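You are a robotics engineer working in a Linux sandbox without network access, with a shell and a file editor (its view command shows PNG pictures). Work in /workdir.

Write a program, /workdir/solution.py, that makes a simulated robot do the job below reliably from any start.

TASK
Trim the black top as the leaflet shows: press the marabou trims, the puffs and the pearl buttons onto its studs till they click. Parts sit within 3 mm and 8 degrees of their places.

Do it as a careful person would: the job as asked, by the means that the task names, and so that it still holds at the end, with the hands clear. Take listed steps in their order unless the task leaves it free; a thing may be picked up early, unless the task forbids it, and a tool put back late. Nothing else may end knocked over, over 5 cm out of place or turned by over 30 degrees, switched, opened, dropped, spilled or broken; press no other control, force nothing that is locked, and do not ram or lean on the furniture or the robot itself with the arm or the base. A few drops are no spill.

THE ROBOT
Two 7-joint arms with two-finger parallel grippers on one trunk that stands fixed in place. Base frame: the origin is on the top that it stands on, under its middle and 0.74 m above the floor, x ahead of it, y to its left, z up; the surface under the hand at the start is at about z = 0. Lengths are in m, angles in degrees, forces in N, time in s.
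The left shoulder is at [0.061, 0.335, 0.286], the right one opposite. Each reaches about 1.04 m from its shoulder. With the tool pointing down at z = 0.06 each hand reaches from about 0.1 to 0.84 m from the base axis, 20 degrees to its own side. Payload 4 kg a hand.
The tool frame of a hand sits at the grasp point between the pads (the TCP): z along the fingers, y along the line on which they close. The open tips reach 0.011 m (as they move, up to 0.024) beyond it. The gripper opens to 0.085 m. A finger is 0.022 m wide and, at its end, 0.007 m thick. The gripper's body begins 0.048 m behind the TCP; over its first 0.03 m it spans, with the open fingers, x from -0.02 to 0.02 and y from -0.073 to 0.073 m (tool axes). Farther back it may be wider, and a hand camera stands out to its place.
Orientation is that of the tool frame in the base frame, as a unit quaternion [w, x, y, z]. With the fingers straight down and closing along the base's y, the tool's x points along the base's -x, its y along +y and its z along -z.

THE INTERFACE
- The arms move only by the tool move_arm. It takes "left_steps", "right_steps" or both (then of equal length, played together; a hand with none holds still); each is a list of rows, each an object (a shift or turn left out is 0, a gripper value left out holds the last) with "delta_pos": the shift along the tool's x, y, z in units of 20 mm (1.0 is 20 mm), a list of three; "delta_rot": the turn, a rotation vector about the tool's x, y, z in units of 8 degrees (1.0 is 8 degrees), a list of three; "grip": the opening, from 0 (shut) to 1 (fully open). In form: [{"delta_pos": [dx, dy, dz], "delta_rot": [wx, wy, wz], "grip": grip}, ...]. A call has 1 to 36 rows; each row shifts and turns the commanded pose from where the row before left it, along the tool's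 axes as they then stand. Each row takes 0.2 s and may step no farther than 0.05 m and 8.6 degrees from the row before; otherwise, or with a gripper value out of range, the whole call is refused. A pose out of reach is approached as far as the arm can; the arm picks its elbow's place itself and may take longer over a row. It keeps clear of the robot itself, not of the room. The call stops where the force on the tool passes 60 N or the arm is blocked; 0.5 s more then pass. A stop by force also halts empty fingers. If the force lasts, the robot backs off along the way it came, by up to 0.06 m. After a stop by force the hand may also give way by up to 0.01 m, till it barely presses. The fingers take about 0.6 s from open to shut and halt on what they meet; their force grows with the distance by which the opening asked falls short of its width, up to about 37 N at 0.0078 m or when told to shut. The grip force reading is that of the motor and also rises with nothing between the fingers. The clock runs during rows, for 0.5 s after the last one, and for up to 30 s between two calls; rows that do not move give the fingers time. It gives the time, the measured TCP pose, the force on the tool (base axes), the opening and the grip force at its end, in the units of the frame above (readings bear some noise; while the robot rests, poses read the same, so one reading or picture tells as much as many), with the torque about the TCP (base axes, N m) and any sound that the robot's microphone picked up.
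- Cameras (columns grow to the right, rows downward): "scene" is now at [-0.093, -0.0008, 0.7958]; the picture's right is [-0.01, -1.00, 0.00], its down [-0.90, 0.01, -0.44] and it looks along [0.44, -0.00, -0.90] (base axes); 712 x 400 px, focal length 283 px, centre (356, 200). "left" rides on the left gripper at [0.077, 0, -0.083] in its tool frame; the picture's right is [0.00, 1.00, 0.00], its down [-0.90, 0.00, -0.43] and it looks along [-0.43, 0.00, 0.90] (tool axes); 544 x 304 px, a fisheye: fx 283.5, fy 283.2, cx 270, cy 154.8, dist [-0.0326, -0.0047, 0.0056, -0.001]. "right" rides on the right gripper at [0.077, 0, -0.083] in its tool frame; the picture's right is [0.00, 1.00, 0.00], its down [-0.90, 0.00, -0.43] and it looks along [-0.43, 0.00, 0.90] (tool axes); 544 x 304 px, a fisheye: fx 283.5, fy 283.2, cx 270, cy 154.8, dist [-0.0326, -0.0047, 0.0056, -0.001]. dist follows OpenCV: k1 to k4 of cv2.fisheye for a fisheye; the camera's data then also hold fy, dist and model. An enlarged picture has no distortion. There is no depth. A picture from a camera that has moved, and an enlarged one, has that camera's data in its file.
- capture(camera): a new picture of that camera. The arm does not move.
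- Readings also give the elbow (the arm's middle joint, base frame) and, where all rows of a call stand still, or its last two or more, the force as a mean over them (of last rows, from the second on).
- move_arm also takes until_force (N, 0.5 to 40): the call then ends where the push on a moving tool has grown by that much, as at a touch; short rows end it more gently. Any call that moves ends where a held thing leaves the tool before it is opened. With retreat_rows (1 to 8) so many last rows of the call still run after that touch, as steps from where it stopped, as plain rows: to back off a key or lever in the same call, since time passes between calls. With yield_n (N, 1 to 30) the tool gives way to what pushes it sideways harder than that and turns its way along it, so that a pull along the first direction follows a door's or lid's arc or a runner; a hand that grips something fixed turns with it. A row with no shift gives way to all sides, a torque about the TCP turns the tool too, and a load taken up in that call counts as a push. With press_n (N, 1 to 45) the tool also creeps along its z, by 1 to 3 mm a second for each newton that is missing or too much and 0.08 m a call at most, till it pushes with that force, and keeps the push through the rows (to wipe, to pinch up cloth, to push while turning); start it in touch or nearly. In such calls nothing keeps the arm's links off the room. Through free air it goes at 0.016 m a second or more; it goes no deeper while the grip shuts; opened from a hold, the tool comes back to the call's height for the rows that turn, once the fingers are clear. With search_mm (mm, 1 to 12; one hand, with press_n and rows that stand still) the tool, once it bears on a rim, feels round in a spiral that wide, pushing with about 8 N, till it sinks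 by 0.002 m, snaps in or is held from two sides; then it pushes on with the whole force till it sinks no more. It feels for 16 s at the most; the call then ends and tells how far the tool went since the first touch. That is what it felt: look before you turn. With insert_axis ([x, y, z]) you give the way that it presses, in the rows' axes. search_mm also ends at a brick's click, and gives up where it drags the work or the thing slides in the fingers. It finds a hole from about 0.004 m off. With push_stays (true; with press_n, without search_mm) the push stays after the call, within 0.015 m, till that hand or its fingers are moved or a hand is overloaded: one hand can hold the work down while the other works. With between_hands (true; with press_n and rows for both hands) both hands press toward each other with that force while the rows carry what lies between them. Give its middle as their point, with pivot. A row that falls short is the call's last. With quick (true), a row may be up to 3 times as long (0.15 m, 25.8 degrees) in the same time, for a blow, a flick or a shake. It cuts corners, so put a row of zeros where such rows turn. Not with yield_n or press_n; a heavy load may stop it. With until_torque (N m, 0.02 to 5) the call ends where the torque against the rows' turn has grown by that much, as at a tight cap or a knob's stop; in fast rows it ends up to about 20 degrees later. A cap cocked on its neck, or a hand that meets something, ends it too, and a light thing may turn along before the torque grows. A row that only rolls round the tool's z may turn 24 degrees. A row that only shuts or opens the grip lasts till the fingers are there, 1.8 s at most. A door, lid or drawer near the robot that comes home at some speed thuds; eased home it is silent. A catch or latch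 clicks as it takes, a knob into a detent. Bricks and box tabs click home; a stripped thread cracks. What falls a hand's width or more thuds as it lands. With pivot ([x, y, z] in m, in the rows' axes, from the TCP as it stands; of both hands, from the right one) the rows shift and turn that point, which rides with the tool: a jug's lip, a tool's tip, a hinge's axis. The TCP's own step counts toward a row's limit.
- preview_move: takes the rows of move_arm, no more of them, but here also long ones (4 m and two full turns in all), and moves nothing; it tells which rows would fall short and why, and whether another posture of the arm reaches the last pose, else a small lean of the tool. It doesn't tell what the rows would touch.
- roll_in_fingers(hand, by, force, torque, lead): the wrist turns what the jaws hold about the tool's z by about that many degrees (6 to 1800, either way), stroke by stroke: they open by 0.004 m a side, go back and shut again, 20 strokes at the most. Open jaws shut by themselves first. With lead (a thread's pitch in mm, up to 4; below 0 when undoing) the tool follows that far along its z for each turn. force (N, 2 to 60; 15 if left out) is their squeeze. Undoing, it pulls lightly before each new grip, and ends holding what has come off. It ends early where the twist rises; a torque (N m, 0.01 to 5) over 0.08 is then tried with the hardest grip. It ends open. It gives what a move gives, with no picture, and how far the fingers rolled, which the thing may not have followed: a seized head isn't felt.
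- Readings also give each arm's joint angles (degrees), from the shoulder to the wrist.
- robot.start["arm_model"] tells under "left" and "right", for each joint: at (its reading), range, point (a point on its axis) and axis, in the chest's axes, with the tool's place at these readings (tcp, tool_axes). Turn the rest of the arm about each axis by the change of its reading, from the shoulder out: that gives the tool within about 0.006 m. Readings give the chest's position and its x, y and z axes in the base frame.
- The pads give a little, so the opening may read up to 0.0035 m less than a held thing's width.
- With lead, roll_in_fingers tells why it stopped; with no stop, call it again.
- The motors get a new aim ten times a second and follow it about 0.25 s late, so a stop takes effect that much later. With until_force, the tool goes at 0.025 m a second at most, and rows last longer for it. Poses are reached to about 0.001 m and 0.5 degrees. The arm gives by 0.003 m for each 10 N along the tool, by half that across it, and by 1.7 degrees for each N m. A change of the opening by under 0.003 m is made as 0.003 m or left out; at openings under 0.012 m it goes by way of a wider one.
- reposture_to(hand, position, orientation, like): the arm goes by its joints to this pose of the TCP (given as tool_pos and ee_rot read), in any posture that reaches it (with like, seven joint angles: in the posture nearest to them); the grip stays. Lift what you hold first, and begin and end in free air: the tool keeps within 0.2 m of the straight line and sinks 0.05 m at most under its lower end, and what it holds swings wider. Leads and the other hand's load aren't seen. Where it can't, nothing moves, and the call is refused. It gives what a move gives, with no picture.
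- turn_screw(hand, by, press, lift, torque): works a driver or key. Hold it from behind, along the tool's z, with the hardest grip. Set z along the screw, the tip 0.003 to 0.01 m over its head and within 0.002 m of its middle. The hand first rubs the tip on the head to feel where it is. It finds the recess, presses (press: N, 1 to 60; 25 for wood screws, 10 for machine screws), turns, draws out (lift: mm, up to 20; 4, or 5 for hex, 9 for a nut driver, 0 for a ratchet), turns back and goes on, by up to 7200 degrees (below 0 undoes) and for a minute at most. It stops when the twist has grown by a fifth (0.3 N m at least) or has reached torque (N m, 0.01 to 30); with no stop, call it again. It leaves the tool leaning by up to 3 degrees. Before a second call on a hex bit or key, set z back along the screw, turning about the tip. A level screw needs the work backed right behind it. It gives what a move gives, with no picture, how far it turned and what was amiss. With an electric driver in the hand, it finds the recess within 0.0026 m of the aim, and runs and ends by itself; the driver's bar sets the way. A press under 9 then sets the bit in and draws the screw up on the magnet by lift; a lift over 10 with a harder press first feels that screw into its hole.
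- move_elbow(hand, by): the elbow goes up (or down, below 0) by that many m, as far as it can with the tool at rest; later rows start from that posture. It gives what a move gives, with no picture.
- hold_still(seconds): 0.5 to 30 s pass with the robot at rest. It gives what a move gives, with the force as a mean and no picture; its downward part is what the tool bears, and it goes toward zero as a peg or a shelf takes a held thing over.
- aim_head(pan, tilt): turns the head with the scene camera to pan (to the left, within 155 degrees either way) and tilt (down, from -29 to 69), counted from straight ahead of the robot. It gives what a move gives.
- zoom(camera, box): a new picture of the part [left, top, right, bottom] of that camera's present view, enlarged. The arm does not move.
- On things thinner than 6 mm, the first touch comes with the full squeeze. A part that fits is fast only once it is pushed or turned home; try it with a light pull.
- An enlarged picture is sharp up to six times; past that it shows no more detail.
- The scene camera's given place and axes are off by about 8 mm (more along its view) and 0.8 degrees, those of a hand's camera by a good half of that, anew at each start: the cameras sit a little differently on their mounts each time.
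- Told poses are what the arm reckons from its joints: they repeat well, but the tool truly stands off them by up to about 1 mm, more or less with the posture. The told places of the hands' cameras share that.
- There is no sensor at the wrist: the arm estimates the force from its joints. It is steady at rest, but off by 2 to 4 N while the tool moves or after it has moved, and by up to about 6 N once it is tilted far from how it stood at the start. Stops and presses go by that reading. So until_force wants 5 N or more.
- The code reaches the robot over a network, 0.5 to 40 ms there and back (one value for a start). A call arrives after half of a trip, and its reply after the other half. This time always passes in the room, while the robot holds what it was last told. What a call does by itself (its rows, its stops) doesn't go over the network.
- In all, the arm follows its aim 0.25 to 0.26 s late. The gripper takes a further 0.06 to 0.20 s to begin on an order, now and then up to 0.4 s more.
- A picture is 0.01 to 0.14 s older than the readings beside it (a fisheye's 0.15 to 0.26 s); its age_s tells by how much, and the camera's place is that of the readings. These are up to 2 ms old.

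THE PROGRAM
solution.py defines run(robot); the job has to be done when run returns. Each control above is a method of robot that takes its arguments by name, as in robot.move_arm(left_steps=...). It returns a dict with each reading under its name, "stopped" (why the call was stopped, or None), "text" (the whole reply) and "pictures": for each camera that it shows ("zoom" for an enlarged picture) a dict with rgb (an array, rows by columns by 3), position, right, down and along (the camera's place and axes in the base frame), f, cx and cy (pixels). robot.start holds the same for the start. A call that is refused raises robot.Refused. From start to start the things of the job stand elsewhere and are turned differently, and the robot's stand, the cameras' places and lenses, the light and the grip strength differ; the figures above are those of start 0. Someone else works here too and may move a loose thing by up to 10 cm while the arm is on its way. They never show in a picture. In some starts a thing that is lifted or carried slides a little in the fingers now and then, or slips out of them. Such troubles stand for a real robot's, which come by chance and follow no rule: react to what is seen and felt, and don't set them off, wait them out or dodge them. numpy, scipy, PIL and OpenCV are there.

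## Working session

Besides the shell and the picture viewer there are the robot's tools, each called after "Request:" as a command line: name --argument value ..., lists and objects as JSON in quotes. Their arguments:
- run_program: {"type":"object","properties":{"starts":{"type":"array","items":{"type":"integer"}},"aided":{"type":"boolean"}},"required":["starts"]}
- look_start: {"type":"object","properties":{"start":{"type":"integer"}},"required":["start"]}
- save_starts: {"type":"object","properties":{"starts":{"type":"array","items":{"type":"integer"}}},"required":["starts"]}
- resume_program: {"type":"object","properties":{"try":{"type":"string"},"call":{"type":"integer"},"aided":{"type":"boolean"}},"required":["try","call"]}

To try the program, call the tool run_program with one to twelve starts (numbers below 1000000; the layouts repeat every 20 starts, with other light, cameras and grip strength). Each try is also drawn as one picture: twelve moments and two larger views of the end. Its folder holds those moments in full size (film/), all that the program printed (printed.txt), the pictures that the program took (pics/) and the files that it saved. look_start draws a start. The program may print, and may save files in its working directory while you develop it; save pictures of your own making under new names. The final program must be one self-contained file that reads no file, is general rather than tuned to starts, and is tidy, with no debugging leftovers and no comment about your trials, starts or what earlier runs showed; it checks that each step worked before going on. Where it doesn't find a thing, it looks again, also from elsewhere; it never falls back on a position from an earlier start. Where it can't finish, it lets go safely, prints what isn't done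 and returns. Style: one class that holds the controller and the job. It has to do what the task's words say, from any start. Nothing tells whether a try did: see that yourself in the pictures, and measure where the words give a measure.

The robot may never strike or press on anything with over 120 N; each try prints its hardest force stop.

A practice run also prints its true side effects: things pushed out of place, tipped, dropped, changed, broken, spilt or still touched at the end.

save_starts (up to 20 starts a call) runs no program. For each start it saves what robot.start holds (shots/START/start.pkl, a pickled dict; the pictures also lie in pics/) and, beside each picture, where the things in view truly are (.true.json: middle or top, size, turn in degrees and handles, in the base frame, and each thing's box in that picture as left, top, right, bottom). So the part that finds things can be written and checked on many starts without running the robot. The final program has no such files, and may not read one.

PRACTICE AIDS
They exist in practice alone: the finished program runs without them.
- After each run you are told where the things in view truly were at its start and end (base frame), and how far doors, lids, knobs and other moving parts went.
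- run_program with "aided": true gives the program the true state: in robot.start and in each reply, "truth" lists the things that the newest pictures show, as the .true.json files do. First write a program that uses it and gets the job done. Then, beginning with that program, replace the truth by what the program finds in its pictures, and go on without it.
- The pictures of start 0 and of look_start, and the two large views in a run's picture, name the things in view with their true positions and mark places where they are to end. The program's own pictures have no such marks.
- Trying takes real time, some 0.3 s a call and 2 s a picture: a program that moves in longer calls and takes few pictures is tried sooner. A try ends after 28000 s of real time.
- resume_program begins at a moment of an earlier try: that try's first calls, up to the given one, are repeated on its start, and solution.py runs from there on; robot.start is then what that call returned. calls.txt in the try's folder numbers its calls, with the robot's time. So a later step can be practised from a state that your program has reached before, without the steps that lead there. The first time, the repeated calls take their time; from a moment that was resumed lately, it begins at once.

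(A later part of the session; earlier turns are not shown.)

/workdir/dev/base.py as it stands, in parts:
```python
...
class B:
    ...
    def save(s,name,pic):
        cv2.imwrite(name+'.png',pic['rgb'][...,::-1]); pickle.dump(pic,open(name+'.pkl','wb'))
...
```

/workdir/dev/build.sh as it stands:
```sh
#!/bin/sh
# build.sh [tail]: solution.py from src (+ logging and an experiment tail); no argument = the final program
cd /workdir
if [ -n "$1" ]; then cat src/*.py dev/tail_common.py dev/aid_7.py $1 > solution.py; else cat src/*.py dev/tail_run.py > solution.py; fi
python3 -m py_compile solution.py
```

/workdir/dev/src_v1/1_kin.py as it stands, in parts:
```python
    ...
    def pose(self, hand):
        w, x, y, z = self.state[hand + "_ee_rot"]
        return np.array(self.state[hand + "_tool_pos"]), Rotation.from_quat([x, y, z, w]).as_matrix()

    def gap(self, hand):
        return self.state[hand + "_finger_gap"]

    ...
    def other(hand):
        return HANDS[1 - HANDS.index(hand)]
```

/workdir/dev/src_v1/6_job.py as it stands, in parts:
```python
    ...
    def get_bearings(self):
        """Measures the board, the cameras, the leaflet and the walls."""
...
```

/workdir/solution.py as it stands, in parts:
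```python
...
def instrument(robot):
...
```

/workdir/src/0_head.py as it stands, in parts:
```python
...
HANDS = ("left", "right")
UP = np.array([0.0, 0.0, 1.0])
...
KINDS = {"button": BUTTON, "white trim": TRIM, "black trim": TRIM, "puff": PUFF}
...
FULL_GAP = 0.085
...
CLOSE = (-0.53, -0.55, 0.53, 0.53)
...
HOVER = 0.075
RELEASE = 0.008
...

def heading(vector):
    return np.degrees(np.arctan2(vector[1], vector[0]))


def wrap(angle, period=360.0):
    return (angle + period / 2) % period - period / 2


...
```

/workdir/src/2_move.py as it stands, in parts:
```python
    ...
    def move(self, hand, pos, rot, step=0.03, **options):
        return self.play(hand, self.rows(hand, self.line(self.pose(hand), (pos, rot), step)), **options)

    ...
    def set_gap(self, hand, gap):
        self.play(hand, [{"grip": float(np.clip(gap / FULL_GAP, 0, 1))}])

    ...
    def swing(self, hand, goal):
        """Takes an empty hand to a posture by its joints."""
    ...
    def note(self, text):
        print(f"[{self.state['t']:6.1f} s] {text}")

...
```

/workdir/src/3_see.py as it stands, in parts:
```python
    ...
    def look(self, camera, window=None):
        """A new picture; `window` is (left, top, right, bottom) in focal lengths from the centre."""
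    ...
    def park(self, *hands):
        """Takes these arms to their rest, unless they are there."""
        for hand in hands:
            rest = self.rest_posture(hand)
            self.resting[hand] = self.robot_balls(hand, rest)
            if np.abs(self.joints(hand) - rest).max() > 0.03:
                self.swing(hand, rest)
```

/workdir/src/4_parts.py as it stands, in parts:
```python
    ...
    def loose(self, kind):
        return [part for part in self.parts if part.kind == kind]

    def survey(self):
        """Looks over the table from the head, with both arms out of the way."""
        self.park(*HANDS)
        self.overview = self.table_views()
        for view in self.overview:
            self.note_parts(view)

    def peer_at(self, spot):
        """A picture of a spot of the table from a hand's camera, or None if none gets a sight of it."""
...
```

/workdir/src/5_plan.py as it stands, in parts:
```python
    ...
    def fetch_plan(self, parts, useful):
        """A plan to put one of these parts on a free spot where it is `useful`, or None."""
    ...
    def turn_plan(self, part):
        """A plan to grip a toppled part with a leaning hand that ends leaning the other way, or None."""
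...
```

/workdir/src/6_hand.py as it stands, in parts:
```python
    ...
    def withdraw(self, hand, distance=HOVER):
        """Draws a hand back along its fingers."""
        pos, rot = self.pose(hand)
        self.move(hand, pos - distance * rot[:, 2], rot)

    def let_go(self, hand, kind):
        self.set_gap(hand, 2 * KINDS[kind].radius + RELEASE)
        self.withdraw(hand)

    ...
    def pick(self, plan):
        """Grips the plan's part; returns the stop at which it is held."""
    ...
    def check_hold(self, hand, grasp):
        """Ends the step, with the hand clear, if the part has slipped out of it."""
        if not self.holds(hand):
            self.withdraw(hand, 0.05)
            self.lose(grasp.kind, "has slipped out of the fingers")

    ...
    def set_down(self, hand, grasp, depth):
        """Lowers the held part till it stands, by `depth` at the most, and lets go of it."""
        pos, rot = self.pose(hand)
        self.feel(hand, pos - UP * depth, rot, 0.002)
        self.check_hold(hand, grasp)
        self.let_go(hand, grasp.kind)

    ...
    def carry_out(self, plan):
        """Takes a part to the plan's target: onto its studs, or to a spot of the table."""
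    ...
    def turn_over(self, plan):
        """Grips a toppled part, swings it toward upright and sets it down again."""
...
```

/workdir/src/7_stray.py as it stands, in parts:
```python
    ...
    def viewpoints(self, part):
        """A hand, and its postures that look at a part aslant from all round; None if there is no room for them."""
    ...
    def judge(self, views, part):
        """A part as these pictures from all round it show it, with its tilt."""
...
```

```bash
cd /workdir; cat src/5_* src/6_*
```

```text
    # ------------------------------------------------------------------ planning

    def make_grasp(self, kind, pitch, roll, along, play):
        """A tool pose in a part's frame, with the camera toward its x and the finger tips just above its foot."""
        shape = KINDS[kind]
        rot = pointing_down(0, pitch, roll)
        gap = 2 * shape.radius + play
        spare = 0.0 if roll else max(shape.spare - abs(pitch) / 12000, 0.002)
        height = spare - (corners(UP * TIP, [0.011, gap / 2 + 0.007, 0]) @ rot[2]).min()
        pad = rot @ [-0.005 * np.clip(pitch / 25, -1, 1), 0, TIP - 0.004]
        across = (shape.waist - height - pad[2]) * rot[2, 1] / rot[1, 1] - pad[1]
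        pos = np.array([along - pad[0], across, height])
        load = (self.outline(Part(kind, np.zeros(3)))[::3] - pos) @ rot
        return SimpleNamespace(kind=kind, pos=pos, rot=rot, gap=gap, roll=roll, load=load)

    def grasps(self, kind, leans, rolls=None):
        """Groups of grasps with these pitches, the most upright first; with `rolls` they may be off centre, too."""
        trim = KINDS[kind].half > 0
        offsets = (0,) if rolls is None else (0, 0.025, -0.025, 0.042, -0.042) if trim else (0, 0.005, -0.005)
        for lean, roll in sorted(itertools.product(leans, rolls if rolls and trim else (0,)),
                                 key=lambda pair: pair[0] + 3 * pair[1]):
            for play in (0.016, 0.008)[roll > 0:] if lean + roll <= 55 else ():
                yield [self.make_grasp(kind, pitch, side, along, play)
                       for along, pitch, side in itertools.product(offsets, {lean, -lean}, {roll, -roll})]

    @staticmethod
    def tool_at(grasp, stop):
        """The tool's pose that holds a part at a stop (x, y, z, heading)."""
        facing = turn("z", stop[3])
        return stop[:3] + facing @ grasp.pos, facing @ grasp.rot

    def tamping_poses(self, grasp, stop):
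        """The poses in which the shut finger tips rest on a part at a stop, over each of its sockets."""
        shape, facing = KINDS[grasp.kind], turn("z", stop[3])
        tip = grasp.rot @ [np.clip(-grasp.rot[2, 0] / 5, -0.0095, 0.0095), 0, TIP]
        return [(stop[:3] + facing @ ([0.95 * along, 0, shape.outline[-1][1]] - tip), facing @ grasp.rot)
                for along in shape.sockets]

    def part_clearance(self, points, part):
        """Distance of each point from a part."""
        shape = KINDS[part.kind]
        reach = turn("z", part.yaw)[:, 0] * shape.half
        middle = part.pos + UP * shape.waist
        return to_segment(points, middle - reach, middle + reach) - shape.radius

    def ground_gaps(self, points, target=None):
        """Distance of each point from the table, the board and the parts but the target."""
        local = self.to_board(points)
        folded = np.column_stack([local[:, 0], np.abs(local[:, 1]), local[:, 2]])
        board = np.column_stack([np.abs(local[:, :2] - BOARD_MIDDLE) - BOARD_HALF, local[:, 2] - BOARD_Z + 0.002])
        gaps = [local[:, 2] + 0.004, beyond(board), beyond(np.abs(folded - BRACKET_MIDDLE) - BRACKET_HALF),
                (np.linalg.norm((folded - CUP_MIDDLE) / CUP_HALF, axis=1) - 1) * 0.03 + 0.006]
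        gaps += [self.part_clearance(points, part) for part in self.parts + self.placed if part is not target]
        return np.minimum.reduce(gaps)

    def fingers_fit(self, pose, gap, target):
        """Whether the hand in this pose keeps off the table, the board and the parts but the target."""
        balls = self.hand_balls(*pose, gap)
        return (self.ground_gaps(balls[:, :3], target) - balls[:, 3]).min() > 0.0015

    def stances(self, hand, grasp, part, gap, keep):
        """The ways in which a hand can be at a part or a place with this grasp: headings and postures."""
        found = []
        for yaw in part.yaw + np.arange(0, 360, 180 if KINDS[part.kind].half or 0 < (part.tilt or 0) < 180 else 15):
            stop = np.r_[part.pos, yaw]
            pos, rot = self.tool_at(grasp, stop)
            failed = any(hand == miss[0] and np.linalg.norm(pos - miss[1]) < 0.006 and np.trace(rot.T @ miss[2]) > 2.98
                         for miss in self.misses)
            q = self.posture(hand, pos, rot) if not failed and self.fingers_fit((pos, rot), gap, part) else None
            if q is None:
                continue
            room = self.clearance(hand, q, gap, self.resting[self.other(hand)])
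            above = [(pos + UP * 0.04, rot)] + (self.tamping_poses(grasp, stop) if part in self.places else [])
            back = [(pos - share * HOVER * rot[:, 2], rot) for share in (0.5, 1)]
            hover = self.trace(hand, q, back, gap, keep) if room >= keep else None
            if hover is not None and self.trace(hand, q, above, gap, keep) is not None:
                wound = -np.degrees(q[0] + q[6])
                found.append(SimpleNamespace(yaw=wound + wrap(yaw - wound), q=q, hover=hover,
                                             cost=abs(q[6]) / 3 + 20 * max(0.05 - room, 0)))
        return found

    def way(self, grasp, stops):
        """The tool's poses along straight legs between stops, without the first."""
        poses = []
        for a, b in zip(stops, stops[1:]):
            count = int(np.ceil(max(np.linalg.norm((b - a)[:3]) / 0.02, abs((b - a)[3]) / 6)))
            poses += [self.tool_at(grasp, stop) for stop in np.linspace(a, b, count + 1)[1:]]
        return poses

    def route(self, hand, q, grasp, start, end, keep):
        """The stops by which a held part gets from one stop up and over to above another, or None."""
        height = max(KINDS[grasp.kind].carry, start[2] + 0.035)
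        first, last = np.r_[start[:2], height], np.r_[end[:2], height]
        ring = first + 0.05 * np.array([turn("z", angle)[:, 0] for angle in range(0, 360, 20)])
        clear = ring[self.room_clearance(ring).argmax()] if self.room_clearance(first[None])[0] < 0.09 else first
        detours = [self.from_board(spot, height) for spot in itertools.product(
            (-0.2, -0.08, 0.05), (-0.42, -0.28, -0.14, 0, 0.14, 0.28, 0.42))]
        detours.sort(key=lambda spot: np.linalg.norm(spot - first) + np.linalg.norm(spot - last))
        for middle, out, shares in itertools.product(
                [(first + last) / 2] + detours[:8], [clear, first][:1 + (clear is not first)], ((0.5, 0.5), (0, 1))):
            stops = [start] + [np.r_[spot, start[3] + share * (end[3] - start[3])]
                               for spot, share in zip((first, out, middle, middle, last), (0, 0, *shares, 1))]
            if self.trace(hand, q, self.way(grasp, stops), 2 * KINDS[grasp.kind].radius, keep, grasp.load) is not None:
                return stops
        return None

    def transfer(self, hand, grasp, part, targets, keep):
        """A plan to take a part to one of these targets with this hand and grasp, or None."""
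        picks = self.stances(hand, grasp, part, grasp.gap, keep)
        for target in targets if picks else ():
            puts = self.stances(hand, grasp, target, 2 * KINDS[part.kind].radius + RELEASE, keep)
            pairs = sorted(itertools.product(picks, puts),
                           key=lambda pair: pair[0].cost + pair[1].cost + abs(pair[0].yaw - pair[1].yaw) / 120)
            for pick, put in pairs[:2]:
                if self.route(hand, pick.q, grasp, np.r_[part.pos, pick.yaw], np.r_[target.pos, put.yaw], keep):
                    return SimpleNamespace(hand=hand, grasp=grasp, part=part, target=target, pick=pick, put=put, keep=keep)
        return None

    def best_transfer(self, parts, targets, keep, leans, rolls=None):
        """The most upright transfer of one of these parts, by the nearer hand if it can."""
        for grasps in self.grasps(parts[0].kind, leans, rolls):
            for rank, grasp, part in itertools.product((0, 1), grasps, parts):
                plan = self.transfer(self.nearer_hands(part.pos)[rank], grasp, part, targets, keep)
                if plan:
                    return plan
        return None

    def free_spots(self, part):
        """Bare spots of the table with room all round and well in reach, the nearest to this part first."""
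        spots = self.from_board(list(itertools.product(np.arange(-0.24, 0.15, 0.04), np.arange(-0.52, 0.53, 0.04))))
        room = [self.room_clearance(spots) - 0.05, self.off_board(spots)]
        room += [self.part_clearance(spots, other) for other in self.parts if other is not part]
        reach = np.min([np.linalg.norm((spots - arm.shoulder)[:, :2], axis=1) for arm in self.arms.values()], axis=0)
        spots = spots[(np.minimum.reduce(room) > KINDS[part.kind].half + 0.04) & self.on_table(spots, 0.09)
                      & (reach > 0.28) & (reach < 0.65)]
        return spots[np.argsort(np.linalg.norm(spots - part.pos, axis=1) + 0.3 * self.out_of_sight(spots))]

    def fetch_plan(self, parts, useful):
        """A plan to put one of these parts on a free spot where it is `useful`, or None."""
        options = []
        for part in parts:
            swivels = (0, 45, -45, 90) if KINDS[part.kind].half or part.tilt else (0,)
            targets = (replace(part, pos=spot, yaw=part.yaw + swivel) for spot in self.free_spots(part) for swivel in swivels)
            others, self.parts = self.parts, [other for other in self.parts if other is not part]
            options.append((part, list(itertools.islice(filter(useful, targets), 24))[::3]))
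            self.parts = others
        for (keep, rolls), (part, targets) in itertools.product(
                ((KEEP, (0, 14, 20)), (0.008, (0, 14, 20, 26)), (0.005, (26, 32))), options):
            plan = self.best_transfer([part], targets, keep, (0, 10, 17, 25, 35, 45), rolls) if targets else None
            if plan:
                return plan
        return None

    def make_plan(self, parts, place):
        """The most upright way to bring one of these parts to a place, by way of a free spot if need be."""
        gap = 2 * KINDS[place.kind].radius + RELEASE
        for keep in (KEEP, 0.008):
            leans = [lean for lean in (0, 10, 17, 25) if any(
                self.stances(hand, grasp, place, gap, keep)
                for hand in HANDS for grasp in next(self.grasps(place.kind, [lean])))]
            leans = leans[:2 if place.kind == "button" else 3]
            plan = leans and (self.best_transfer(parts, [place], keep, leans) or self.fetch_plan(
                parts, lambda part: self.best_transfer([part], [place], keep, leans)))
            if plan:
                return plan
        raise RuntimeError(f"no {place.kind} can be reached")

    def turning(self, part, pose, lean):
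        """The tool's poses that lift a toppled part a little and swing it toward upright, from one lean to another."""
        shape = KINDS[part.kind]
        hinge = turn("z", part.yaw)[:, 0 if shape.half else 1]
        middle = part.pos + UP * (shape.radius - 0.002)
        swings = Rotation.from_rotvec(np.linspace(0, -lean, 14)[:, None] * hinge, degrees=True).as_matrix()
        return [(middle + UP * 0.012 + swing @ (pose[0] - middle), swing @ pose[1]) for swing in swings]

    def turn_plan(self, part):
        """A plan to grip a toppled part with a leaning hand that ends leaning the other way, or None."""
        shape = KINDS[part.kind]
        for (lean, counter), hand, sign in itertools.product(shape.leans, self.nearer_hands(part.pos), (1, -1)):
            grasp = self.make_grasp(part.kind, *((0, sign * lean, 0, 0.008) if shape.half else (sign * lean, 0, 0, 0.014)))
            for pick in sorted(self.stances(hand, grasp, part, grasp.gap, KEEP), key=lambda stance: stance.cost):
                for yaw in (pick.yaw, pick.yaw + 180) if part.tilt == 180 else (part.yaw,):
                    start = self.tool_at(grasp, np.r_[part.pos, pick.yaw])
                    poses = self.turning(replace(part, yaw=yaw), start, lean + counter)
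                    pos, rot = poses[-1]
                    if (-rot[2, 2] > np.cos(np.radians(counter + 2))
                            and self.fingers_fit((pos - UP * 0.002, rot), grasp.gap, part)
                            and self.trace(hand, pick.q, poses + [(pos - HOVER * rot[:, 2], rot)], grasp.gap, KEEP) is not None):
                        return SimpleNamespace(hand=hand, grasp=grasp, part=part, pick=pick, yaw=yaw, swing=lean + counter)
        return None

    # ------------------------------------------------------------------ handling

    def held_part(self, hand, grasp):
        """Where the part in a hand is, by the tool's pose."""
        pos, rot = self.pose(hand)
        facing = rot @ grasp.rot.T
        return Part(grasp.kind, pos - facing @ grasp.pos, heading(facing[:, 0]))

    def holds(self, hand):
        return self.gap(hand) > 0.008

    def withdraw(self, hand, distance=HOVER):
        """Draws a hand back along its fingers."""
        pos, rot = self.pose(hand)
        self.move(hand, pos - distance * rot[:, 2], rot)

    def let_go(self, hand, kind):
        self.set_gap(hand, 2 * KINDS[kind].radius + RELEASE)
        self.withdraw(hand)

    def lose(self, kind, how):
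        """Notes that a part lies nobody knows where or which way up, and ends the step."""
        self.dropped.add(kind)
        self.astray = True
        raise RuntimeError(f"the {kind} {how}")

    def sight(self, plan):
        """Where the plan's part lies, seen from just above it, as a stop. One that has gone astray may be taken unseen."""
        kind, expected = plan.part.kind, plan.part
        self.note_parts(self.look(plan.hand, CLOSE))
        for part in self.loose(kind):
            swivel = wrap(part.yaw - plan.pick.yaw, 180) if KINDS[kind].half else 0.0
            if part is not expected and np.linalg.norm(part.pos - expected.pos) < 0.012 and abs(swivel) < 12:
                return part, np.r_[part.pos, plan.pick.yaw + swivel]
        if not self.astray:
            raise RuntimeError(f"the {kind} isn't seen where it lay")
        return expected, np.r_[expected.pos, plan.pick.yaw]

    def grip(self, hand, grasp, part, stop):
        """Goes down round a part and shuts the fingers; returns what went wrong, or None."""
        pos, rot = self.tool_at(grasp, stop)
        self.move(hand, pos - 0.035 * rot[:, 2], rot)
        if self.feel(hand, pos + UP * 0.003 * bool(grasp.roll), rot, 0.004) and (self.pose(hand)[0] - pos)[2] > 0.004:
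            return "the fingers met something on their way round"
        if part.tilt == 0 and not (np.abs(self.held_ends(self.look(hand, CLOSE), self.held_part(hand, grasp))) < 0.004).any():
            return "the fingers aren't round"
        if grasp.roll:
            # The lower finger rises as it shuts, unless it bears on the table.
            self.feel(hand, pos - UP * 0.003, rot)
        self.set_gap(hand, 0)
        if not self.holds(hand) or self.gap(hand) > 2 * KINDS[part.kind].radius + 0.004:
            return "the fingers didn't get"
        return None

    def pick(self, plan):
        """Grips the plan's part; returns the stop at which it is held."""
        hand, grasp, kind = plan.hand, plan.grasp, plan.part.kind
        self.misses.append((hand, *self.tool_at(grasp, np.r_[plan.part.pos, plan.pick.yaw])))
        self.park(self.other(hand))
        self.set_gap(hand, grasp.gap)
        self.swing(hand, plan.pick.hover)
        part, stop = self.sight(plan)
        if not self.fingers_fit(self.tool_at(grasp, stop), grasp.gap, part):
            raise RuntimeError(f"there is no room for the fingers beside the {kind}")
        trouble = self.grip(hand, grasp, part, stop)
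        if trouble:
            self.set_gap(hand, grasp.gap)
            self.withdraw(hand)
            self.note_parts(self.look(hand, WIDE))
            raise RuntimeError(f"{trouble} the {kind}")
        self.misses.pop()
        self.parts = [other for other in self.parts if other is not part]
        held = self.held_part(hand, grasp)
        return np.r_[held.pos[:2], stop[2], stop[3] + wrap(held.yaw - stop[3])]

    def check_hold(self, hand, grasp):
        """Ends the step, with the hand clear, if the part has slipped out of it."""
        if not self.holds(hand):
            self.withdraw(hand, 0.05)
            self.lose(grasp.kind, "has slipped out of the fingers")

    def carry(self, hand, grasp, poses):
        """Carries the held part through these poses, or sets it down where the arm is stopped."""
        if self.play(hand, self.rows(hand, poses)):
            self.call("hold_still", seconds=0.5)
            if self.holds(hand):
                self.set_down(hand, grasp, 0.06)
                self.lose(grasp.kind, "was set down where the arm was stopped")
        self.check_hold(hand, grasp)

    def set_down(self, hand, grasp, depth):
        """Lowers the held part till it stands, by `depth` at the most, and lets go of it."""
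        pos, rot = self.pose(hand)
        self.feel(hand, pos - UP * depth, rot, 0.002)
        self.check_hold(hand, grasp)
        self.let_go(hand, grasp.kind)

    def sight_studs(self, hand, place):
        """Where a place lies by the studs near it, as the hand above it sees them; from the side if they are hidden."""
        pos, rot = self.pose(hand)
        aside = rot[:, 1] * [1, 1, 0] * 0.025 * np.sign(rot[:, 1] @ (self.from_board((0, 0)) - pos))
        offsets, weights = [np.zeros(3)], [40.0]
        for again in (False, True):
            if again:
                self.move(hand, pos + aside, rot)
            view = self.look(hand, WIDE)
            pixels, which = self.match_studs(view, 0.005)
            expected = self.from_board(STUDS[which], STUD_Z)
            offsets += list(self.on_level(view, pixels, STUD_Z) - expected)
            weights += list(1 / (0.06 ** 2 + np.sum((expected - place.pos) ** 2, axis=1)))
            if sum(weights) > 180:
                break
        return place.pos + np.average(offsets, axis=0, weights=weights)

    def press(self, hand, force, **options):
        """Presses straight down, giving way sideways unless told otherwise."""
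        options = options or {"yield_n": 3}
        self.play(hand, [{}] * 6, press_n=force, insert_axis=(self.pose(hand)[1].T @ -UP).tolist(), **options)

    def push_home(self, hand, pos, first):
        """Presses ever harder till it clicks, as long as the tool stays near a position; then eases off."""
        for force in (*range(first, 46, 10), None):
            off = self.pose(hand)[0] - pos
            if self.fast or np.linalg.norm(off[:2]) > 0.006 or off[2] < -0.003:
                break
            if force:
                self.press(hand, force)
            else:
                self.move(hand, self.pose(hand)[0] - UP * 0.002, self.pose(hand)[1])
        self.press(hand, 5)

    def seat(self, hand, grasp, stop):
        """Feels the held part onto its studs and presses it; returns whether it sits on them, fast or not.

        A part that slides off a stud is set on again, a little against the way it slid.
        """
        pos, rot = self.tool_at(grasp, stop)
        self.fast = False
        aim = pos
        for _ in range(3):
            self.carry(hand, grasp, [(np.r_[aim[:2], self.pose(hand)[0][2]], rot)])
            if not self.feel(hand, aim + UP * 0.009, rot, 0.004):
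                self.feel(hand, aim - UP * 0.005, rot)
            if self.holds(hand) and 0.0013 < (self.pose(hand)[0] - pos)[2] < 0.007:
                self.press(hand, 15, search_mm=4)
            if self.holds(hand) and (self.pose(hand)[0] - pos)[2] < 0.007:
                self.push_home(hand, pos, 15)
            off = self.pose(hand)[0] - pos
            if self.fast or not self.holds(hand) or (off[2] < -0.002 and np.linalg.norm(off[:2]) < 0.005):
                return True
            self.carry(hand, grasp, [(self.pose(hand)[0] + UP * 0.012, rot), (pos + off * [1, 1, 0] + UP * 0.022, rot)])
            aim = aim - 0.0025 * off * [1, 1, 0] / np.linalg.norm(off[:2]).clip(0.002)
        return False

    def tamp(self, hand, grasp, stop):
        """Presses a part that sits on its studs with the shut finger tips, over each socket."""
        poses = self.tamping_poses(grasp, stop)
        here, rot = self.pose(hand)
        level = max(here[2], poses[0][0][2] + 0.008)
        self.move(hand, np.r_[here[:2], level], rot)
        self.set_gap(hand, 0)
        for pos, rot in poses:
            self.move(hand, np.r_[pos[:2], level], rot)
            self.feel(hand, pos - UP * 0.004, rot)
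            if abs((self.pose(hand)[0] - pos)[2]) > 0.003:
                self.fast = False
                break
            if self.fast:
                self.press(hand, 35)
            self.push_home(hand, pos, 25)
            self.move(hand, np.r_[self.pose(hand)[0][:2], level], rot)

    def fasten(self, hand, grasp, place, stop, offset):
        """Fastens the part that is held above a place, `offset` along it from the grasp; returns whether it let go."""
        stop = np.r_[self.sight_studs(hand, place), stop[3]]
        if not self.seat(hand, grasp, stop - np.r_[turn("z", stop[3])[:, 0] * offset, 0]):
            return False
        if self.holds(hand):
            self.set_gap(hand, 2 * KINDS[grasp.kind].radius + RELEASE)
        if not self.fast or len(KINDS[grasp.kind].sockets) > 1:
            self.tamp(hand, grasp, stop)
        self.withdraw(hand)
        if not self.fast:
            self.lose(grasp.kind, "hasn't clicked")
        self.placed.append(place)
        return True

    def carry_out(self, plan):
        """Takes a part to the plan's target: onto its studs, or to a spot of the table."""
        hand, grasp, target = plan.hand, plan.grasp, plan.target
        start, end = self.pick(plan), np.r_[target.pos, plan.put.yaw]
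        ends = self.held_ends(self.look(hand, CLOSE), self.held_part(hand, grasp)) if target in self.places else [0.0]
        stops = self.route(hand, self.joints(hand), grasp, start, end, 0.6 * plan.keep)
        if not stops or not np.isfinite(ends).any():
            self.misses.append((hand, *self.pose(hand)))
            self.let_go(hand, grasp.kind)
            self.parts.append(plan.part)
            raise RuntimeError(f"the {grasp.kind} can't be carried in this grip")
        self.carry(hand, grasp, self.way(grasp, stops))
        if target in self.places:
            if self.fasten(hand, grasp, target, end, np.nanmean(ends)):
                return
            self.note(f"the {grasp.kind} won't go on, and goes back for a new grip")
            self.carry(hand, grasp, self.way(grasp, [np.r_[self.held_part(hand, grasp).pos, end[3]]] + stops[:0:-1]))
            self.dropped.add(grasp.kind)
            target = replace(plan.part, tilt=None)
        self.set_down(hand, grasp, stops[-1][2] + 0.001)
        self.parts.append(replace(target, tilt=0.0 if target.tilt == 0 else None))
        self.astray = False

    def turn_over(self, plan):
        """Grips a toppled part, swings it toward upright and sets it down again."""
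        hand, grasp = plan.hand, plan.grasp
        stop = self.pick(plan)
        part = Part(grasp.kind, stop[:3], plan.yaw + stop[3] - plan.pick.yaw, tilt=None)
        self.carry(hand, grasp, self.turning(part, self.pose(hand), plan.swing))
        self.set_down(hand, grasp, 0.02)
        self.parts.append(part)
```

```bash
cd /workdir; cat src/7_* src/8_*; cat dev/tail_common.py dev/tail_run.py dev/aid_7.py dev/aid_8.py dev/aid_9.py
```

```text
    # ------------------------------------------------------------------ parts that have slipped

    def ground_height(self, points):
        """The height of what lies under these points: table, board, cups or parts."""
        local = self.to_board(points * [1, 1, 0])
        bulge = 1 - np.sum(((np.column_stack([local[:, 0], np.abs(local[:, 1])]) - CUP_MIDDLE[:2]) / CUP_HALF[:2]) ** 2, axis=1)
        heights = [(self.off_board(points) < 0) * (BOARD_Z + CUP_HALF[2] * np.sqrt(np.maximum(bulge, 0)))]
        for part in self.parts + self.placed:
            shape = KINDS[part.kind]
            over = self.part_clearance(points * [1, 1, 0] + UP * (part.pos[2] + shape.waist), part) < -0.003
            heights.append(over * (part.pos[2] + shape.outline[-1][1] - 0.002))
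        return np.max(heights, axis=0)

    def rest_level(self, part):
        """The height of a part's foot where it has come down on uneven ground."""
        steps = np.linspace(0.001, KINDS[part.kind].half + 0.004, 12)
        ahead, behind = (self.ground_height(part.pos + side * steps[:, None] * turn("z", part.yaw)[:, 0]) for side in (1, -1))
        return ((ahead[:, None] * steps + behind * steps[:, None]) / (steps[:, None] + steps)).max()

    def novelty(self, view, before, kind):
        """How surely each pixel shows a part of this kind that is new since an earlier picture, and not a known one."""
        self.read_colours(view)
        now, then = (np.log(cv2.GaussianBlur(shot.rgb.astype(np.float32), (0, 0), 1.5) + 6) for shot in (view, before))
        change = now - then
        change -= np.median(change[~view.hidden], axis=0)
        known = self.silhouette(view, [self.outline(part) for part in self.parts])
        known = ndimage.binary_dilation(known, iterations=3)
        return np.clip(np.abs(change).max(axis=2) / 0.2, 0, 1) * (view.masks[kind] & ~view.hidden & ~known)

    def find_stray(self, kind):
        """A part that has come to lie on the board or against something, as the head's pictures show it; or None."""
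        shape, cell = KINDS[kind], 0.0015
        grid = self.from_board(np.stack(np.meshgrid(np.arange(TABLE_FRONT, 0.4, cell), np.arange(TABLE_RIGHT, 0.65, cell),
                                                    indexing="ij"), axis=-1), 0.025)
        evidence = np.zeros(grid.shape[:2], np.float32)
        for view, before in zip(self.overview, self.before):
            seen = self.sample(view, self.novelty(view, before, kind).astype(np.float32), grid)
            evidence = np.where(np.isnan(seen), evidence, seen)
        span = np.arange(-42, 43) * cell
        local = np.stack(np.meshgrid(span, span, [0.0], indexing="ij"), axis=-1)[:, :, 0]
        best = (0.0, None, 0)
        for yaw in range(0, 180, 3) if shape.half else (0,):
            reach = turn("z", yaw)[:, 0] * shape.half
            kernel = np.clip((shape.radius - to_segment(local, -reach, reach)) / 0.005 + 0.3, 0, 1).astype(np.float32)
            score = cv2.filter2D(evidence, -1, kernel / kernel.sum())
            best = max(best, (score.max(), grid.reshape(-1, 3)[score.argmax()], yaw), key=lambda entry: entry[0])
        self.score = best[0]
        if best[0] < 0.4:
            return None
        part, pixel = Part(kind, best[1], self.board[2] + best[2], tilt=None), self.project(self.scene_view, best[1])
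        for _ in range(3):
            level = self.rest_level(part)
            part.pos = self.on_level(self.scene_view, pixel, level + shape.waist + 0.001) * [1, 1, 0] + UP * level
        return part

    def rescue(self, part):
        """Takes a stray part, as low down as there is room for the fingers, to where it can be looked at."""
        floor = self.ground_height(part.pos[None])[0] if KINDS[part.kind].half else part.pos[2]
        levels = np.arange(max(min(floor, BOARD_Z), part.pos[2] - 0.008), part.pos[2] + 0.0075, 0.0035)
        plan = self.fetch_plan([replace(part, pos=np.r_[part.pos[:2], level]) for level in levels], self.viewpoints)
        if not plan:
            raise RuntimeError(f"the stray {part.kind} can't be reached")
        self.carry_out(plan)

    # ------------------------------------------------------------------ parts that have toppled

    def viewpoints(self, part):
        """A hand, and its postures that look at a part aslant from all round; None if there is no room for them."""
        for hand in self.nearer_hands(part.pos):
            postures = []
            for side in (90, 270) if KINDS[part.kind].half else (0, 120, 240):
                for pitch, swivel in itertools.product((-22, -10), (0, 15, -15, 30, -30)):
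                    rot = pointing_down(part.yaw + side + swivel, pitch)
                    q = self.posture(hand, part.pos + UP * 0.01 - rot @ [-0.01, 0, 0.1], rot)
                    if q is not None and self.clearance(hand, q, FULL_GAP, self.resting[self.other(hand)]) > KEEP:
                        postures.append(q)
                        break
                else:
                    break
            else:
                return hand, sorted(postures, key=lambda q: q[6])
        return None

    def socket_marks(self, view, part):
        """How plainly a trim shows its sockets: they are all that changes sharply along its length."""
        along, across = turn("z", part.yaw)[:, 0], np.cross(turn("z", part.yaw)[:, 0], view.position - part.pos)
        xs, ys = np.meshgrid(np.arange(-0.06, 0.06, 0.0004), np.arange(-0.012, 0.012, 0.0004), indexing="ij")
        strip = part.pos + UP * 0.01 + xs[..., None] * along + ys[..., None] * across / np.linalg.norm(across)
        image = np.log(view.rgb.astype(np.float32).mean(axis=2) + 60)
        change = np.abs(ndimage.gaussian_filter(self.sample(view, image, strip), 1.5, order=(1, 0)))
        sockets, middle = (np.nanmean(change[np.abs(np.abs(xs[:, 0]) - at) < 0.008], axis=0) for at in (0.035, 0.013))
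        return ndimage.uniform_filter1d(sockets - middle, 25).max()

    def cap_mismatch(self, view, part):
        """How badly a round part, lying so, explains the pixels of its colour, among which its cap is missing."""
        shape = KINDS[part.kind]
        height = shape.outline[-1][1]
        facing = turn("z", part.yaw) @ turn("y", part.tilt)
        middle = part.pos + UP * (shape.radius if part.tilt == 90 else height / 2)
        ring = np.array([turn("z", angle)[:, 0] for angle in range(0, 360, 20)])
        body, cap = (np.vstack([ring * radius + UP * (z - height / 2) for radius, z in rings]) @ facing.T + middle
                     for rings in (shape.body, shape.cap))
        drawn = self.silhouette(view, [body])
        if (cap.mean(axis=0) - middle) @ (view.position - middle) > 0:
            drawn &= ~self.silhouette(view, [cap])
        top, left = np.argwhere(drawn).min(axis=0) - 4
        bottom, right = np.argwhere(drawn).max(axis=0) + 5
        reach = int(0.02 * view.f)
        seen = np.pad(view.masks[part.kind], reach)[top:bottom + 2 * reach, left:right + 2 * reach]
        misses = cv2.matchTemplate(np.float32(seen), np.float32(drawn[top:bottom, left:right]), cv2.TM_SQDIFF)
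        return misses.min() / view.f ** 2

    def judge(self, views, part):
        """A part as these pictures from all round it show it, with its tilt."""
        sightings = []
        for view in views:
            self.note_parts(view)
            sightings += [other for other in self.loose(part.kind) if other not in sightings + [part]
                          and np.linalg.norm(other.pos - part.pos) < 0.035][:1]
        if len(sightings) < len(views) or np.ptp([other.pos for other in sightings], axis=0).max() > 0.012:
            raise RuntimeError(f"the {part.kind} isn't seen where it lay")
        part = sightings[-1]
        part.pos = np.mean([other.pos for other in sightings], axis=0)
        if KINDS[part.kind].half:
            marks = [self.socket_marks(view, part) for view in views]
            self.marks = marks
            side = (views[np.argmax(marks)].position - part.pos) @ turn("z", part.yaw)[:, 1]
            part.yaw += 180 * (side < 0)
            part.tilt = 0 if max(marks) < 0.003 else 180 if min(marks) > 0.6 * max(marks) else 90
        else:
            lies = [(0, 0), (0, 180)] + [(yaw, 90) for yaw in range(0, 360, 10)]
            misses = [sum(self.cap_mismatch(view, replace(part, yaw=yaw, tilt=tilt)) for view in views) for yaw, tilt in lies]
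            self.marks = np.r_[misses[:2], min(misses[2:])] * 1e3
            part.yaw, part.tilt = lies[np.argmin(misses)]
        return part

    def inspect(self, part, hand, postures):
        """Looks at a part from all round, to learn which way up it lies."""
        self.park(self.other(hand))
        self.set_gap(hand, FULL_GAP)
        views = []
        for q in postures:
            self.swing(hand, q)
            views.append(self.look(hand, CLOSE))
        part = self.judge(views, part)
        self.note(f"the {part.kind} lies {'toppled' if part.tilt else 'upright'}")

    def handy(self, part):
        """Whether a part could be looked at and turned where it lies, even if it lay a little askew."""
        return self.viewpoints(part) and (not part.tilt or all(
            self.turn_plan(replace(part, yaw=part.yaw + swivel)) for swivel in (-6, 6)))

    def stand_up(self, part):
        """One step toward having a part upright: looks which way up it lies, turns it, or makes room for that."""
        if part.tilt is None:
            viewpoints = self.viewpoints(part)
            if viewpoints:
                return self.inspect(part, *viewpoints)
        else:
            plan = self.turn_plan(part)
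            if plan:
                return self.turn_over(plan)
        plan = self.fetch_plan([part], self.handy)
        if not plan:
            raise RuntimeError(f"there is no room to stand the {part.kind} up")
        return self.carry_out(plan)

    # ------------------------------------------------------------------ the job

    def get_bearings(self):
        """Measures the board, the cameras, the leaflet and the walls."""
        self.find_board()
        self.guess_room()
        self.park(*HANDS)
        boards = []
        for hand in HANDS:
            self.calibrate(hand)
            boards.append(self.board)
            self.park(hand)
        self.board = np.mean(boards, axis=0)
        self.guess_room()
        self.measure_room()
        self.places = [Part(kind, self.from_board(spot, SEAT_Z), self.board[2] + 90)
                       for kind, spots in PLACES.items() for spot in spots]

    def advance(self, place):
        """Does the next thing that is needed to get a part onto a place."""
        kind = place.kind
        if self.astray or not self.loose(kind):
            self.survey()
            stray = self.find_stray(kind)
            self.astray = stray is not None
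            if stray:
                return self.rescue(stray)
        if not self.loose(kind):
            self.search(kind)
        standing = [part for part in self.loose(kind) if part.tilt == 0]
        if standing:
            return self.carry_out(self.make_plan(standing, place))
        if not self.loose(kind):
            raise RuntimeError(f"no loose {kind} can be found")
        return self.stand_up(self.loose(kind)[0])

    def fill(self, place):
        """Works at a place till a part has clicked onto it, or too much has gone wrong."""
        self.survey()
        self.before, self.misses, mishaps = self.overview, [], 0
        for _ in range(30):
            mishaps += not self.attempt(self.advance, place)
            if place in self.placed or mishaps > 10:
                break

    def work(self):
        if self.attempt(self.get_bearings):
            for place in self.places:
                self.attempt(self.fill, place)
            self.attempt(self.park, *HANDS)
        missing = [kind for kind, spots in PLACES.items() for _ in spots]
        for place in self.placed:
            missing.remove(place.kind)
        print(f"Not done: {', '.join(missing)}." if missing else "All parts have clicked onto their studs.")

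import pickle
def dsave(name,pic,**k):
    cv2.imwrite(name+'.png',pic['rgb'][...,::-1]); pickle.dump({**pic,**k},open(name+'.pkl','wb'))
def js(t,h,tag=''):
    L=t.state; print(tag,L[h+'_tool_pos'],'F',L[h+'_wrist_force'],'T',L[h+'_ft_torque'],'gap',L[h+'_finger_gap'],'t',L['t'],[l[:60] for l in L['text'].split('\n') if not any(l.startswith(k) for k in('left','right','t:','chest','head','stops so'))])
def tr(r,name,near):
    for t in r.get('truth',[]):
        if name in t['name'] and np.linalg.norm(np.array(t['centre'][:2])-near[:2])<0.05: print('   truth',t['centre'],t['yaw'],t['tilt'],t['foot_top_z'])


def run(robot):
    TopTrimmer(robot).work()
import traceback
def instrument(robot):
    t=TopTrimmer(robot); np.set_printoptions(precision=4,suppress=True,linewidth=200)
    log=[]; ol=t.look; oc=t.call; oz=robot.zoom; last={}
    class R:
        def __getattr__(s,k): return getattr(robot,k)
        def zoom(s,**a): r=oz(**a); last['truth']=r.get('truth'); return r
    t.robot=R(); t.log=log; t.last=last
    def look(c,w=None):
        v=ol(c,w); log.append(dict(vars(v),truth=last.get('truth'),t=t.state['t'],parts=[dict(vars(p)) for p in t.parts],placed=[dict(vars(p)) for p in t.placed]))
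        if c in HANDS:
            p,R_=t.pose(c)
            for x in last.get('truth') or []:
                d=R_.T@(np.array(x['centre'])-p)
                if np.linalg.norm(d)<0.06 and 'top' not in x['name'][-4:]: print(f"      #{len(log)-1} truth {x['name'][-6:]} {x['centre']} in tool {(d*1000).round()} yaw {x['yaw']} tilt {x['tilt']} z {x['foot_top_z']}")
        return v
    def call(k,**a):
        r=oc(k,**a); extra=[l[:150] for l in r['text'].split('\n') if not any(l.startswith(k) for k in('left','right','t:','chest','head','stops so','heard: snap','pictures')) and 'force on the tool changed' not in l and l.strip()]
        if extra and k!='reposture_to' or r['stopped'] and 'changed' not in r['stopped']: print('      !',k,r['t'],extra)
        return r
    t.look=look; t.call=call
    def wrap_(name,before=None,after=None):
        f=getattr(t,name)
        def g(*a,**k):
            if before: before(*a,**k)
            r=f(*a,**k)
            if after: after(r,*a,**k)
            return r
        setattr(t,name,g)
    def ang(g): return Rotation.from_matrix(pointing_down(0).T@g.rot).as_euler('YXZ',degrees=True).round()[:2]
    wrap_('carry_out',lambda P: t.note(f"plan: #{len(log)} {P.part.kind} {P.part.pos} yaw {P.part.yaw:.0f} tilt {P.part.tilt} -> {P.target.pos} {'PLACE' if P.target in t.places else 'spot'} {P.hand} {ang(P.grasp)} along {P.grasp.pos[0]:.3f} keep {P.keep}"))
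    wrap_('turn_over',lambda P: t.note(f"turn: #{len(log)} {P.part.kind} {P.part.pos} yaw {P.part.yaw:.0f} tilt {P.part.tilt} swing {P.swing} {P.hand} {ang(P.grasp)}"))
    wrap_('press',None,lambda r,h,f,**o: t.note(f"press {f} {o or ''}: {t.pose(h)[0]} F {t.state[h+'_wrist_force']} gap {t.gap(h)} fast {t.fast} {[l[7:30] for l in t.state['text'].splitlines() if l.startswith('heard')]}"))
    wrap_('held_ends',None,lambda r,v,p: t.note(f"ends {(r*1000).round(1)}"))
    wrap_('sight_studs',None,lambda r,h,p: t.note(f"studs {((r-p.pos)*1000).round(1)}"))
    wrap_('seat',None,lambda r,h,g,s: t.note(f"seat {g.kind} {r} off {((t.pose(h)[0]-t.tool_at(g,s)[0])*1000).round(1)}"))
    wrap_('move',None,lambda r,h,p,R,step=0,**o: o.get('until_force') and r and t.note(f"touch {((t.pose(h)[0]-p)*1000).round(1)} F {t.state[h+'_wrist_force']}"))
    wrap_('find_stray',None,lambda r,k: t.note(f"stray #{len(log)} {k} score {getattr(t,'score',0):.2f} {r}"))
    wrap_('search',lambda k: t.note(f"search #{len(log)} {k}"))
    t.wrap_=wrap_
    def save():
        pickle.dump(dict(views=log,board=t.board,mount=t.mount,room=vars(t.room) if t.room else None),open('data.pkl','wb'))
        print('='*2450)
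    t.save=save
    return t
def run(robot):
    t=instrument(robot)
    try: t.work()
    except Exception: print(traceback.format_exc())
    t.save()
# turning experiment
def run(robot):
    t=instrument(robot)
    try:
        t.get_bearings(); t.survey(); t.before=t.overview
        for kind,up in (('puff',None),('button',None),('white trim',22),('black trim',26)):
            try: cycle(t,kind,up)
            except (RuntimeError,robot.Refused) as e:
                print('STOP',e)
                for h in HANDS:
                    if t.gap(h)<.036 and t.pose(h)[0][2]<.1: t.let_go(h,'puff')
                t.astray=False; t.survey()
    except Exception: print(traceback.format_exc())
    t.save()
def pics(t,part):
    vp=t.viewpoints(part); n=len(t.log); T=[]
    if vp:
        hand,qs=vp; t.park(t.other(hand)); w=.4 if KINDS[part.kind].half else .22
        for q in qs: t.swing(hand,q); t.look(hand,(-w,-w,w,w)); T+=t.last['truth']
    T=[x for x in T if part.kind[-4:] in x['name']]
    if not T:
        t.peer_at(part.pos); T=[x for x in t.last['truth'] if part.kind[-4:] in x['name']]
    x=min(T,key=lambda x:np.linalg.norm(np.array(x['centre'])-part.pos))
    t.note(f"PICS {part.kind} #{n}-{len(t.log)-1} est {part.pos} yaw {part.yaw:.0f} true {x['centre']} yaw {x['yaw']} tilt {x['tilt']} z {x['foot_top_z']}")
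    part.pos=np.r_[x['centre'][:2],0]
    return x
def cycle(t,kind,up):
    trim=KINDS[kind].half
    if trim: TRIM.leans=((20,35),)
    def dirs(p): return [y for y in ((p.yaw,) if trim else range(0,360,30)) if t.turn_plan(replace(p,tilt=120,yaw=y)) and t.turn_plan(replace(p,tilt=120,yaw=y+180))]
    good=lambda p: t.viewpoints(p) and dirs(p)
    def ok(p):
        o=t.parts; t.parts=[x for x in o if x is not p]; r=good(p); t.parts=o; return r
    c=[p for p in t.loose(kind) if ok(p)]
    if not c:
        P=t.fetch_plan(t.loose(kind),good)
        if not P: print('no fetch',kind); return
        t.carry_out(P); c=[t.parts[-1]]
    part=c[0]; yaw=ok(part)[0]; x=pics(t,part); t.dropped.add(kind)
    for phase in (0,1):
        if phase: yaw+=180; print('--- back')
        if phase and trim: TRIM.leans=((up,up),)
        for k in range(8 if phase and trim else 4):
            part.tilt=120; part.yaw=yaw if not trim else yaw+wrap(part.yaw-yaw,180)
            P=t.turn_plan(part)
            if not P: print('no turn plan'); return
            t.turn_over(P); part=t.parts[-1]
            x=pics(t,part)
            if x['tilt']<5 if phase else x['tilt']>170: break
```

```bash
cd /workdir; cp -r src dev/src_v2; python3 - <<'E'
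import re
def sub(f,a,b,n=1):
    s=open(f).read(); assert s.count(a)>=1,(f,a); open(f,'w').write(s.replace(a,b) if n==0 else s.replace(a,b,n))
# 2. hover
sub('src/0_head.py','''def heading(vector):''','''def drawn_back(pos, rot, distance):
    """A tool pose drawn back along the fingers, and raised if they lean far."""
    return pos - distance * rot[:, 2] + UP * distance * max(0.85 + rot[2, 2], 0), rot


def heading(vector):''')
sub('src/5_plan.py','back = [(pos - share * HOVER * rot[:, 2], rot) for share in (0.5, 1)]','back = [drawn_back(pos, rot, share * HOVER) for share in (0.5, 1)]')
sub('src/5_plan.py','poses + [(pos - HOVER * rot[:, 2], rot)]','poses + [drawn_back(pos, rot, HOVER)]')
sub('src/6_hand.py','''        pos, rot = self.pose(hand)
        self.move(hand, pos - distance * rot[:, 2], rot)
''','''        self.move(hand, *drawn_back(*self.pose(hand), distance))
''')
sub('src/6_hand.py','self.move(hand, pos - 0.035 * rot[:, 2], rot)','self.move(hand, *drawn_back(pos, rot, 0.035))')
# 3. sight
sub('src/6_hand.py','''                return part, np.r_[part.pos, plan.pick.yaw + swivel]
''','''                if expected.tilt and np.linalg.norm(part.pos - expected.pos) < 0.006:
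                    part.pos = expected.pos
                return part, np.r_[part.pos, plan.pick.yaw + swivel]
''')
# 1. push over
sub('src/6_hand.py','''    def let_go(self, hand, kind):
        self.set_gap(hand, 2 * KINDS[kind].radius + RELEASE)
        self.withdraw(hand)
''','''    def let_go(self, hand, kind, nudge=None):
        self.set_gap(hand, 2 * KINDS[kind].radius + RELEASE)
        if nudge is not None:
            pos, rot = self.pose(hand)
            self.move(hand, pos + nudge, rot, 0.002)
        self.withdraw(hand)
''')
sub('src/6_hand.py','def set_down(self, hand, grasp, depth):','def set_down(self, hand, grasp, depth, nudge=None):')
sub('src/6_hand.py','''        self.check_hold(hand, grasp)
        self.let_go(hand, grasp.kind)
''','''        self.check_hold(hand, grasp)
        self.let_go(hand, grasp.kind, nudge)
''')
sub('src/6_hand.py','''        """Grips a toppled part, swings it toward upright and sets it down again."""''','''        """Grips a toppled part, swings it toward upright and sets it down; the upper finger tips a trim farther."""''')
sub('src/6_hand.py','''        self.set_down(hand, grasp, 0.02)
''','''        onward = self.pose(hand)[1][:, 2] * [-1, -1, 0]
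        nudge = 0.011 * onward / np.linalg.norm(onward) + UP * 0.0025
        self.set_down(hand, grasp, 0.02, nudge if KINDS[grasp.kind].half else None)
''')
sub('src/7_stray.py','max(marks) < 0.003','max(marks) < 0.004')
E
cat > dev/aid_9.py <<'E'
# turning experiment
def run(robot):
    t=instrument(robot)
    try:
        t.get_bearings(); t.survey(); t.before=t.overview
        for kind in ('white trim','black trim'):
            try: cycle(t,kind)
            except (RuntimeError,robot.Refused) as e:
                print('STOP',e)
                for h in HANDS:
                    if t.gap(h)<.036 and t.pose(h)[0][2]<.1: t.let_go(h,'puff')
                t.astray=False; t.survey()
    except Exception: print(traceback.format_exc())
    t.save()
def pics(t,part):
    vp=t.viewpoints(part); n=len(t.log); T=[]; views=[]
    if vp:
        hand,qs=vp; t.park(t.other(hand)); t.set_gap(hand,FULL_GAP)
        for q in qs: t.swing(hand,q); views.append(t.look(hand,CLOSE)); T+=t.last['truth']
    T=[x for x in T if part.kind[-4:] in x['name']]
    if not T:
        t.peer_at(part.pos); T=[x for x in t.last['truth'] if part.kind[-4:] in x['name']]
    x=min(T,key=lambda x:np.linalg.norm(np.array(x['centre'])-part.pos))
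    try:
        j=t.judge(views,part); res=f"judged {j.tilt} yaw {j.yaw:.0f} pos {j.pos} marks {t.marks}"
    except RuntimeError as e: j=part; res=str(e)
    t.parts=[p for p in t.parts if p.kind!=part.kind or np.linalg.norm(p.pos-part.pos)>.03]+[j]
    t.note(f"PICS {part.kind} #{n}-{len(t.log)-1} est {part.pos} yaw {part.yaw:.0f} true {x['centre']} yaw {x['yaw']} tilt {x['tilt']} z {x['foot_top_z']} {res}")
    if j is part: part.pos=np.r_[x['centre'][:2],0]
    return x,j
def cycle(t,kind):
    def dirs(p): return [y for y in (p.yaw,) if t.turn_plan(replace(p,tilt=120,yaw=y)) and t.turn_plan(replace(p,tilt=120,yaw=y+180))]
    good=lambda p: t.viewpoints(p) and dirs(p)
    def ok(p):
        o=t.parts; t.parts=[x for x in o if x is not p]; r=good(p); t.parts=o; return r
    c=[p for p in t.loose(kind) if ok(p)]
    if not c:
        P=t.fetch_plan(t.loose(kind),good)
        if not P: print('no fetch',kind); return
        t.carry_out(P); c=[t.parts[-1]]
    part=c[0]; yaw=ok(part)[0]; t.dropped.add(kind); x,part=pics(t,part)
    for phase in (0,1):
        if phase: yaw+=180; print('--- back')
        for k in range(7 if phase else 5):
            part.tilt=120; part.yaw=yaw+wrap(part.yaw-yaw,180)
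            P=t.turn_plan(part)
            if not P: print('no turn plan'); return
            t.turn_over(P); part=t.parts[-1]
            x,part=pics(t,part)
            if x['tilt']<5 if phase else x['tilt']>170: break
E
sh dev/build.sh dev/aid_9.py; ls runs | tail -5
```

```text
020_start9
021_start11
021_start14
021_start3
021_start9
```

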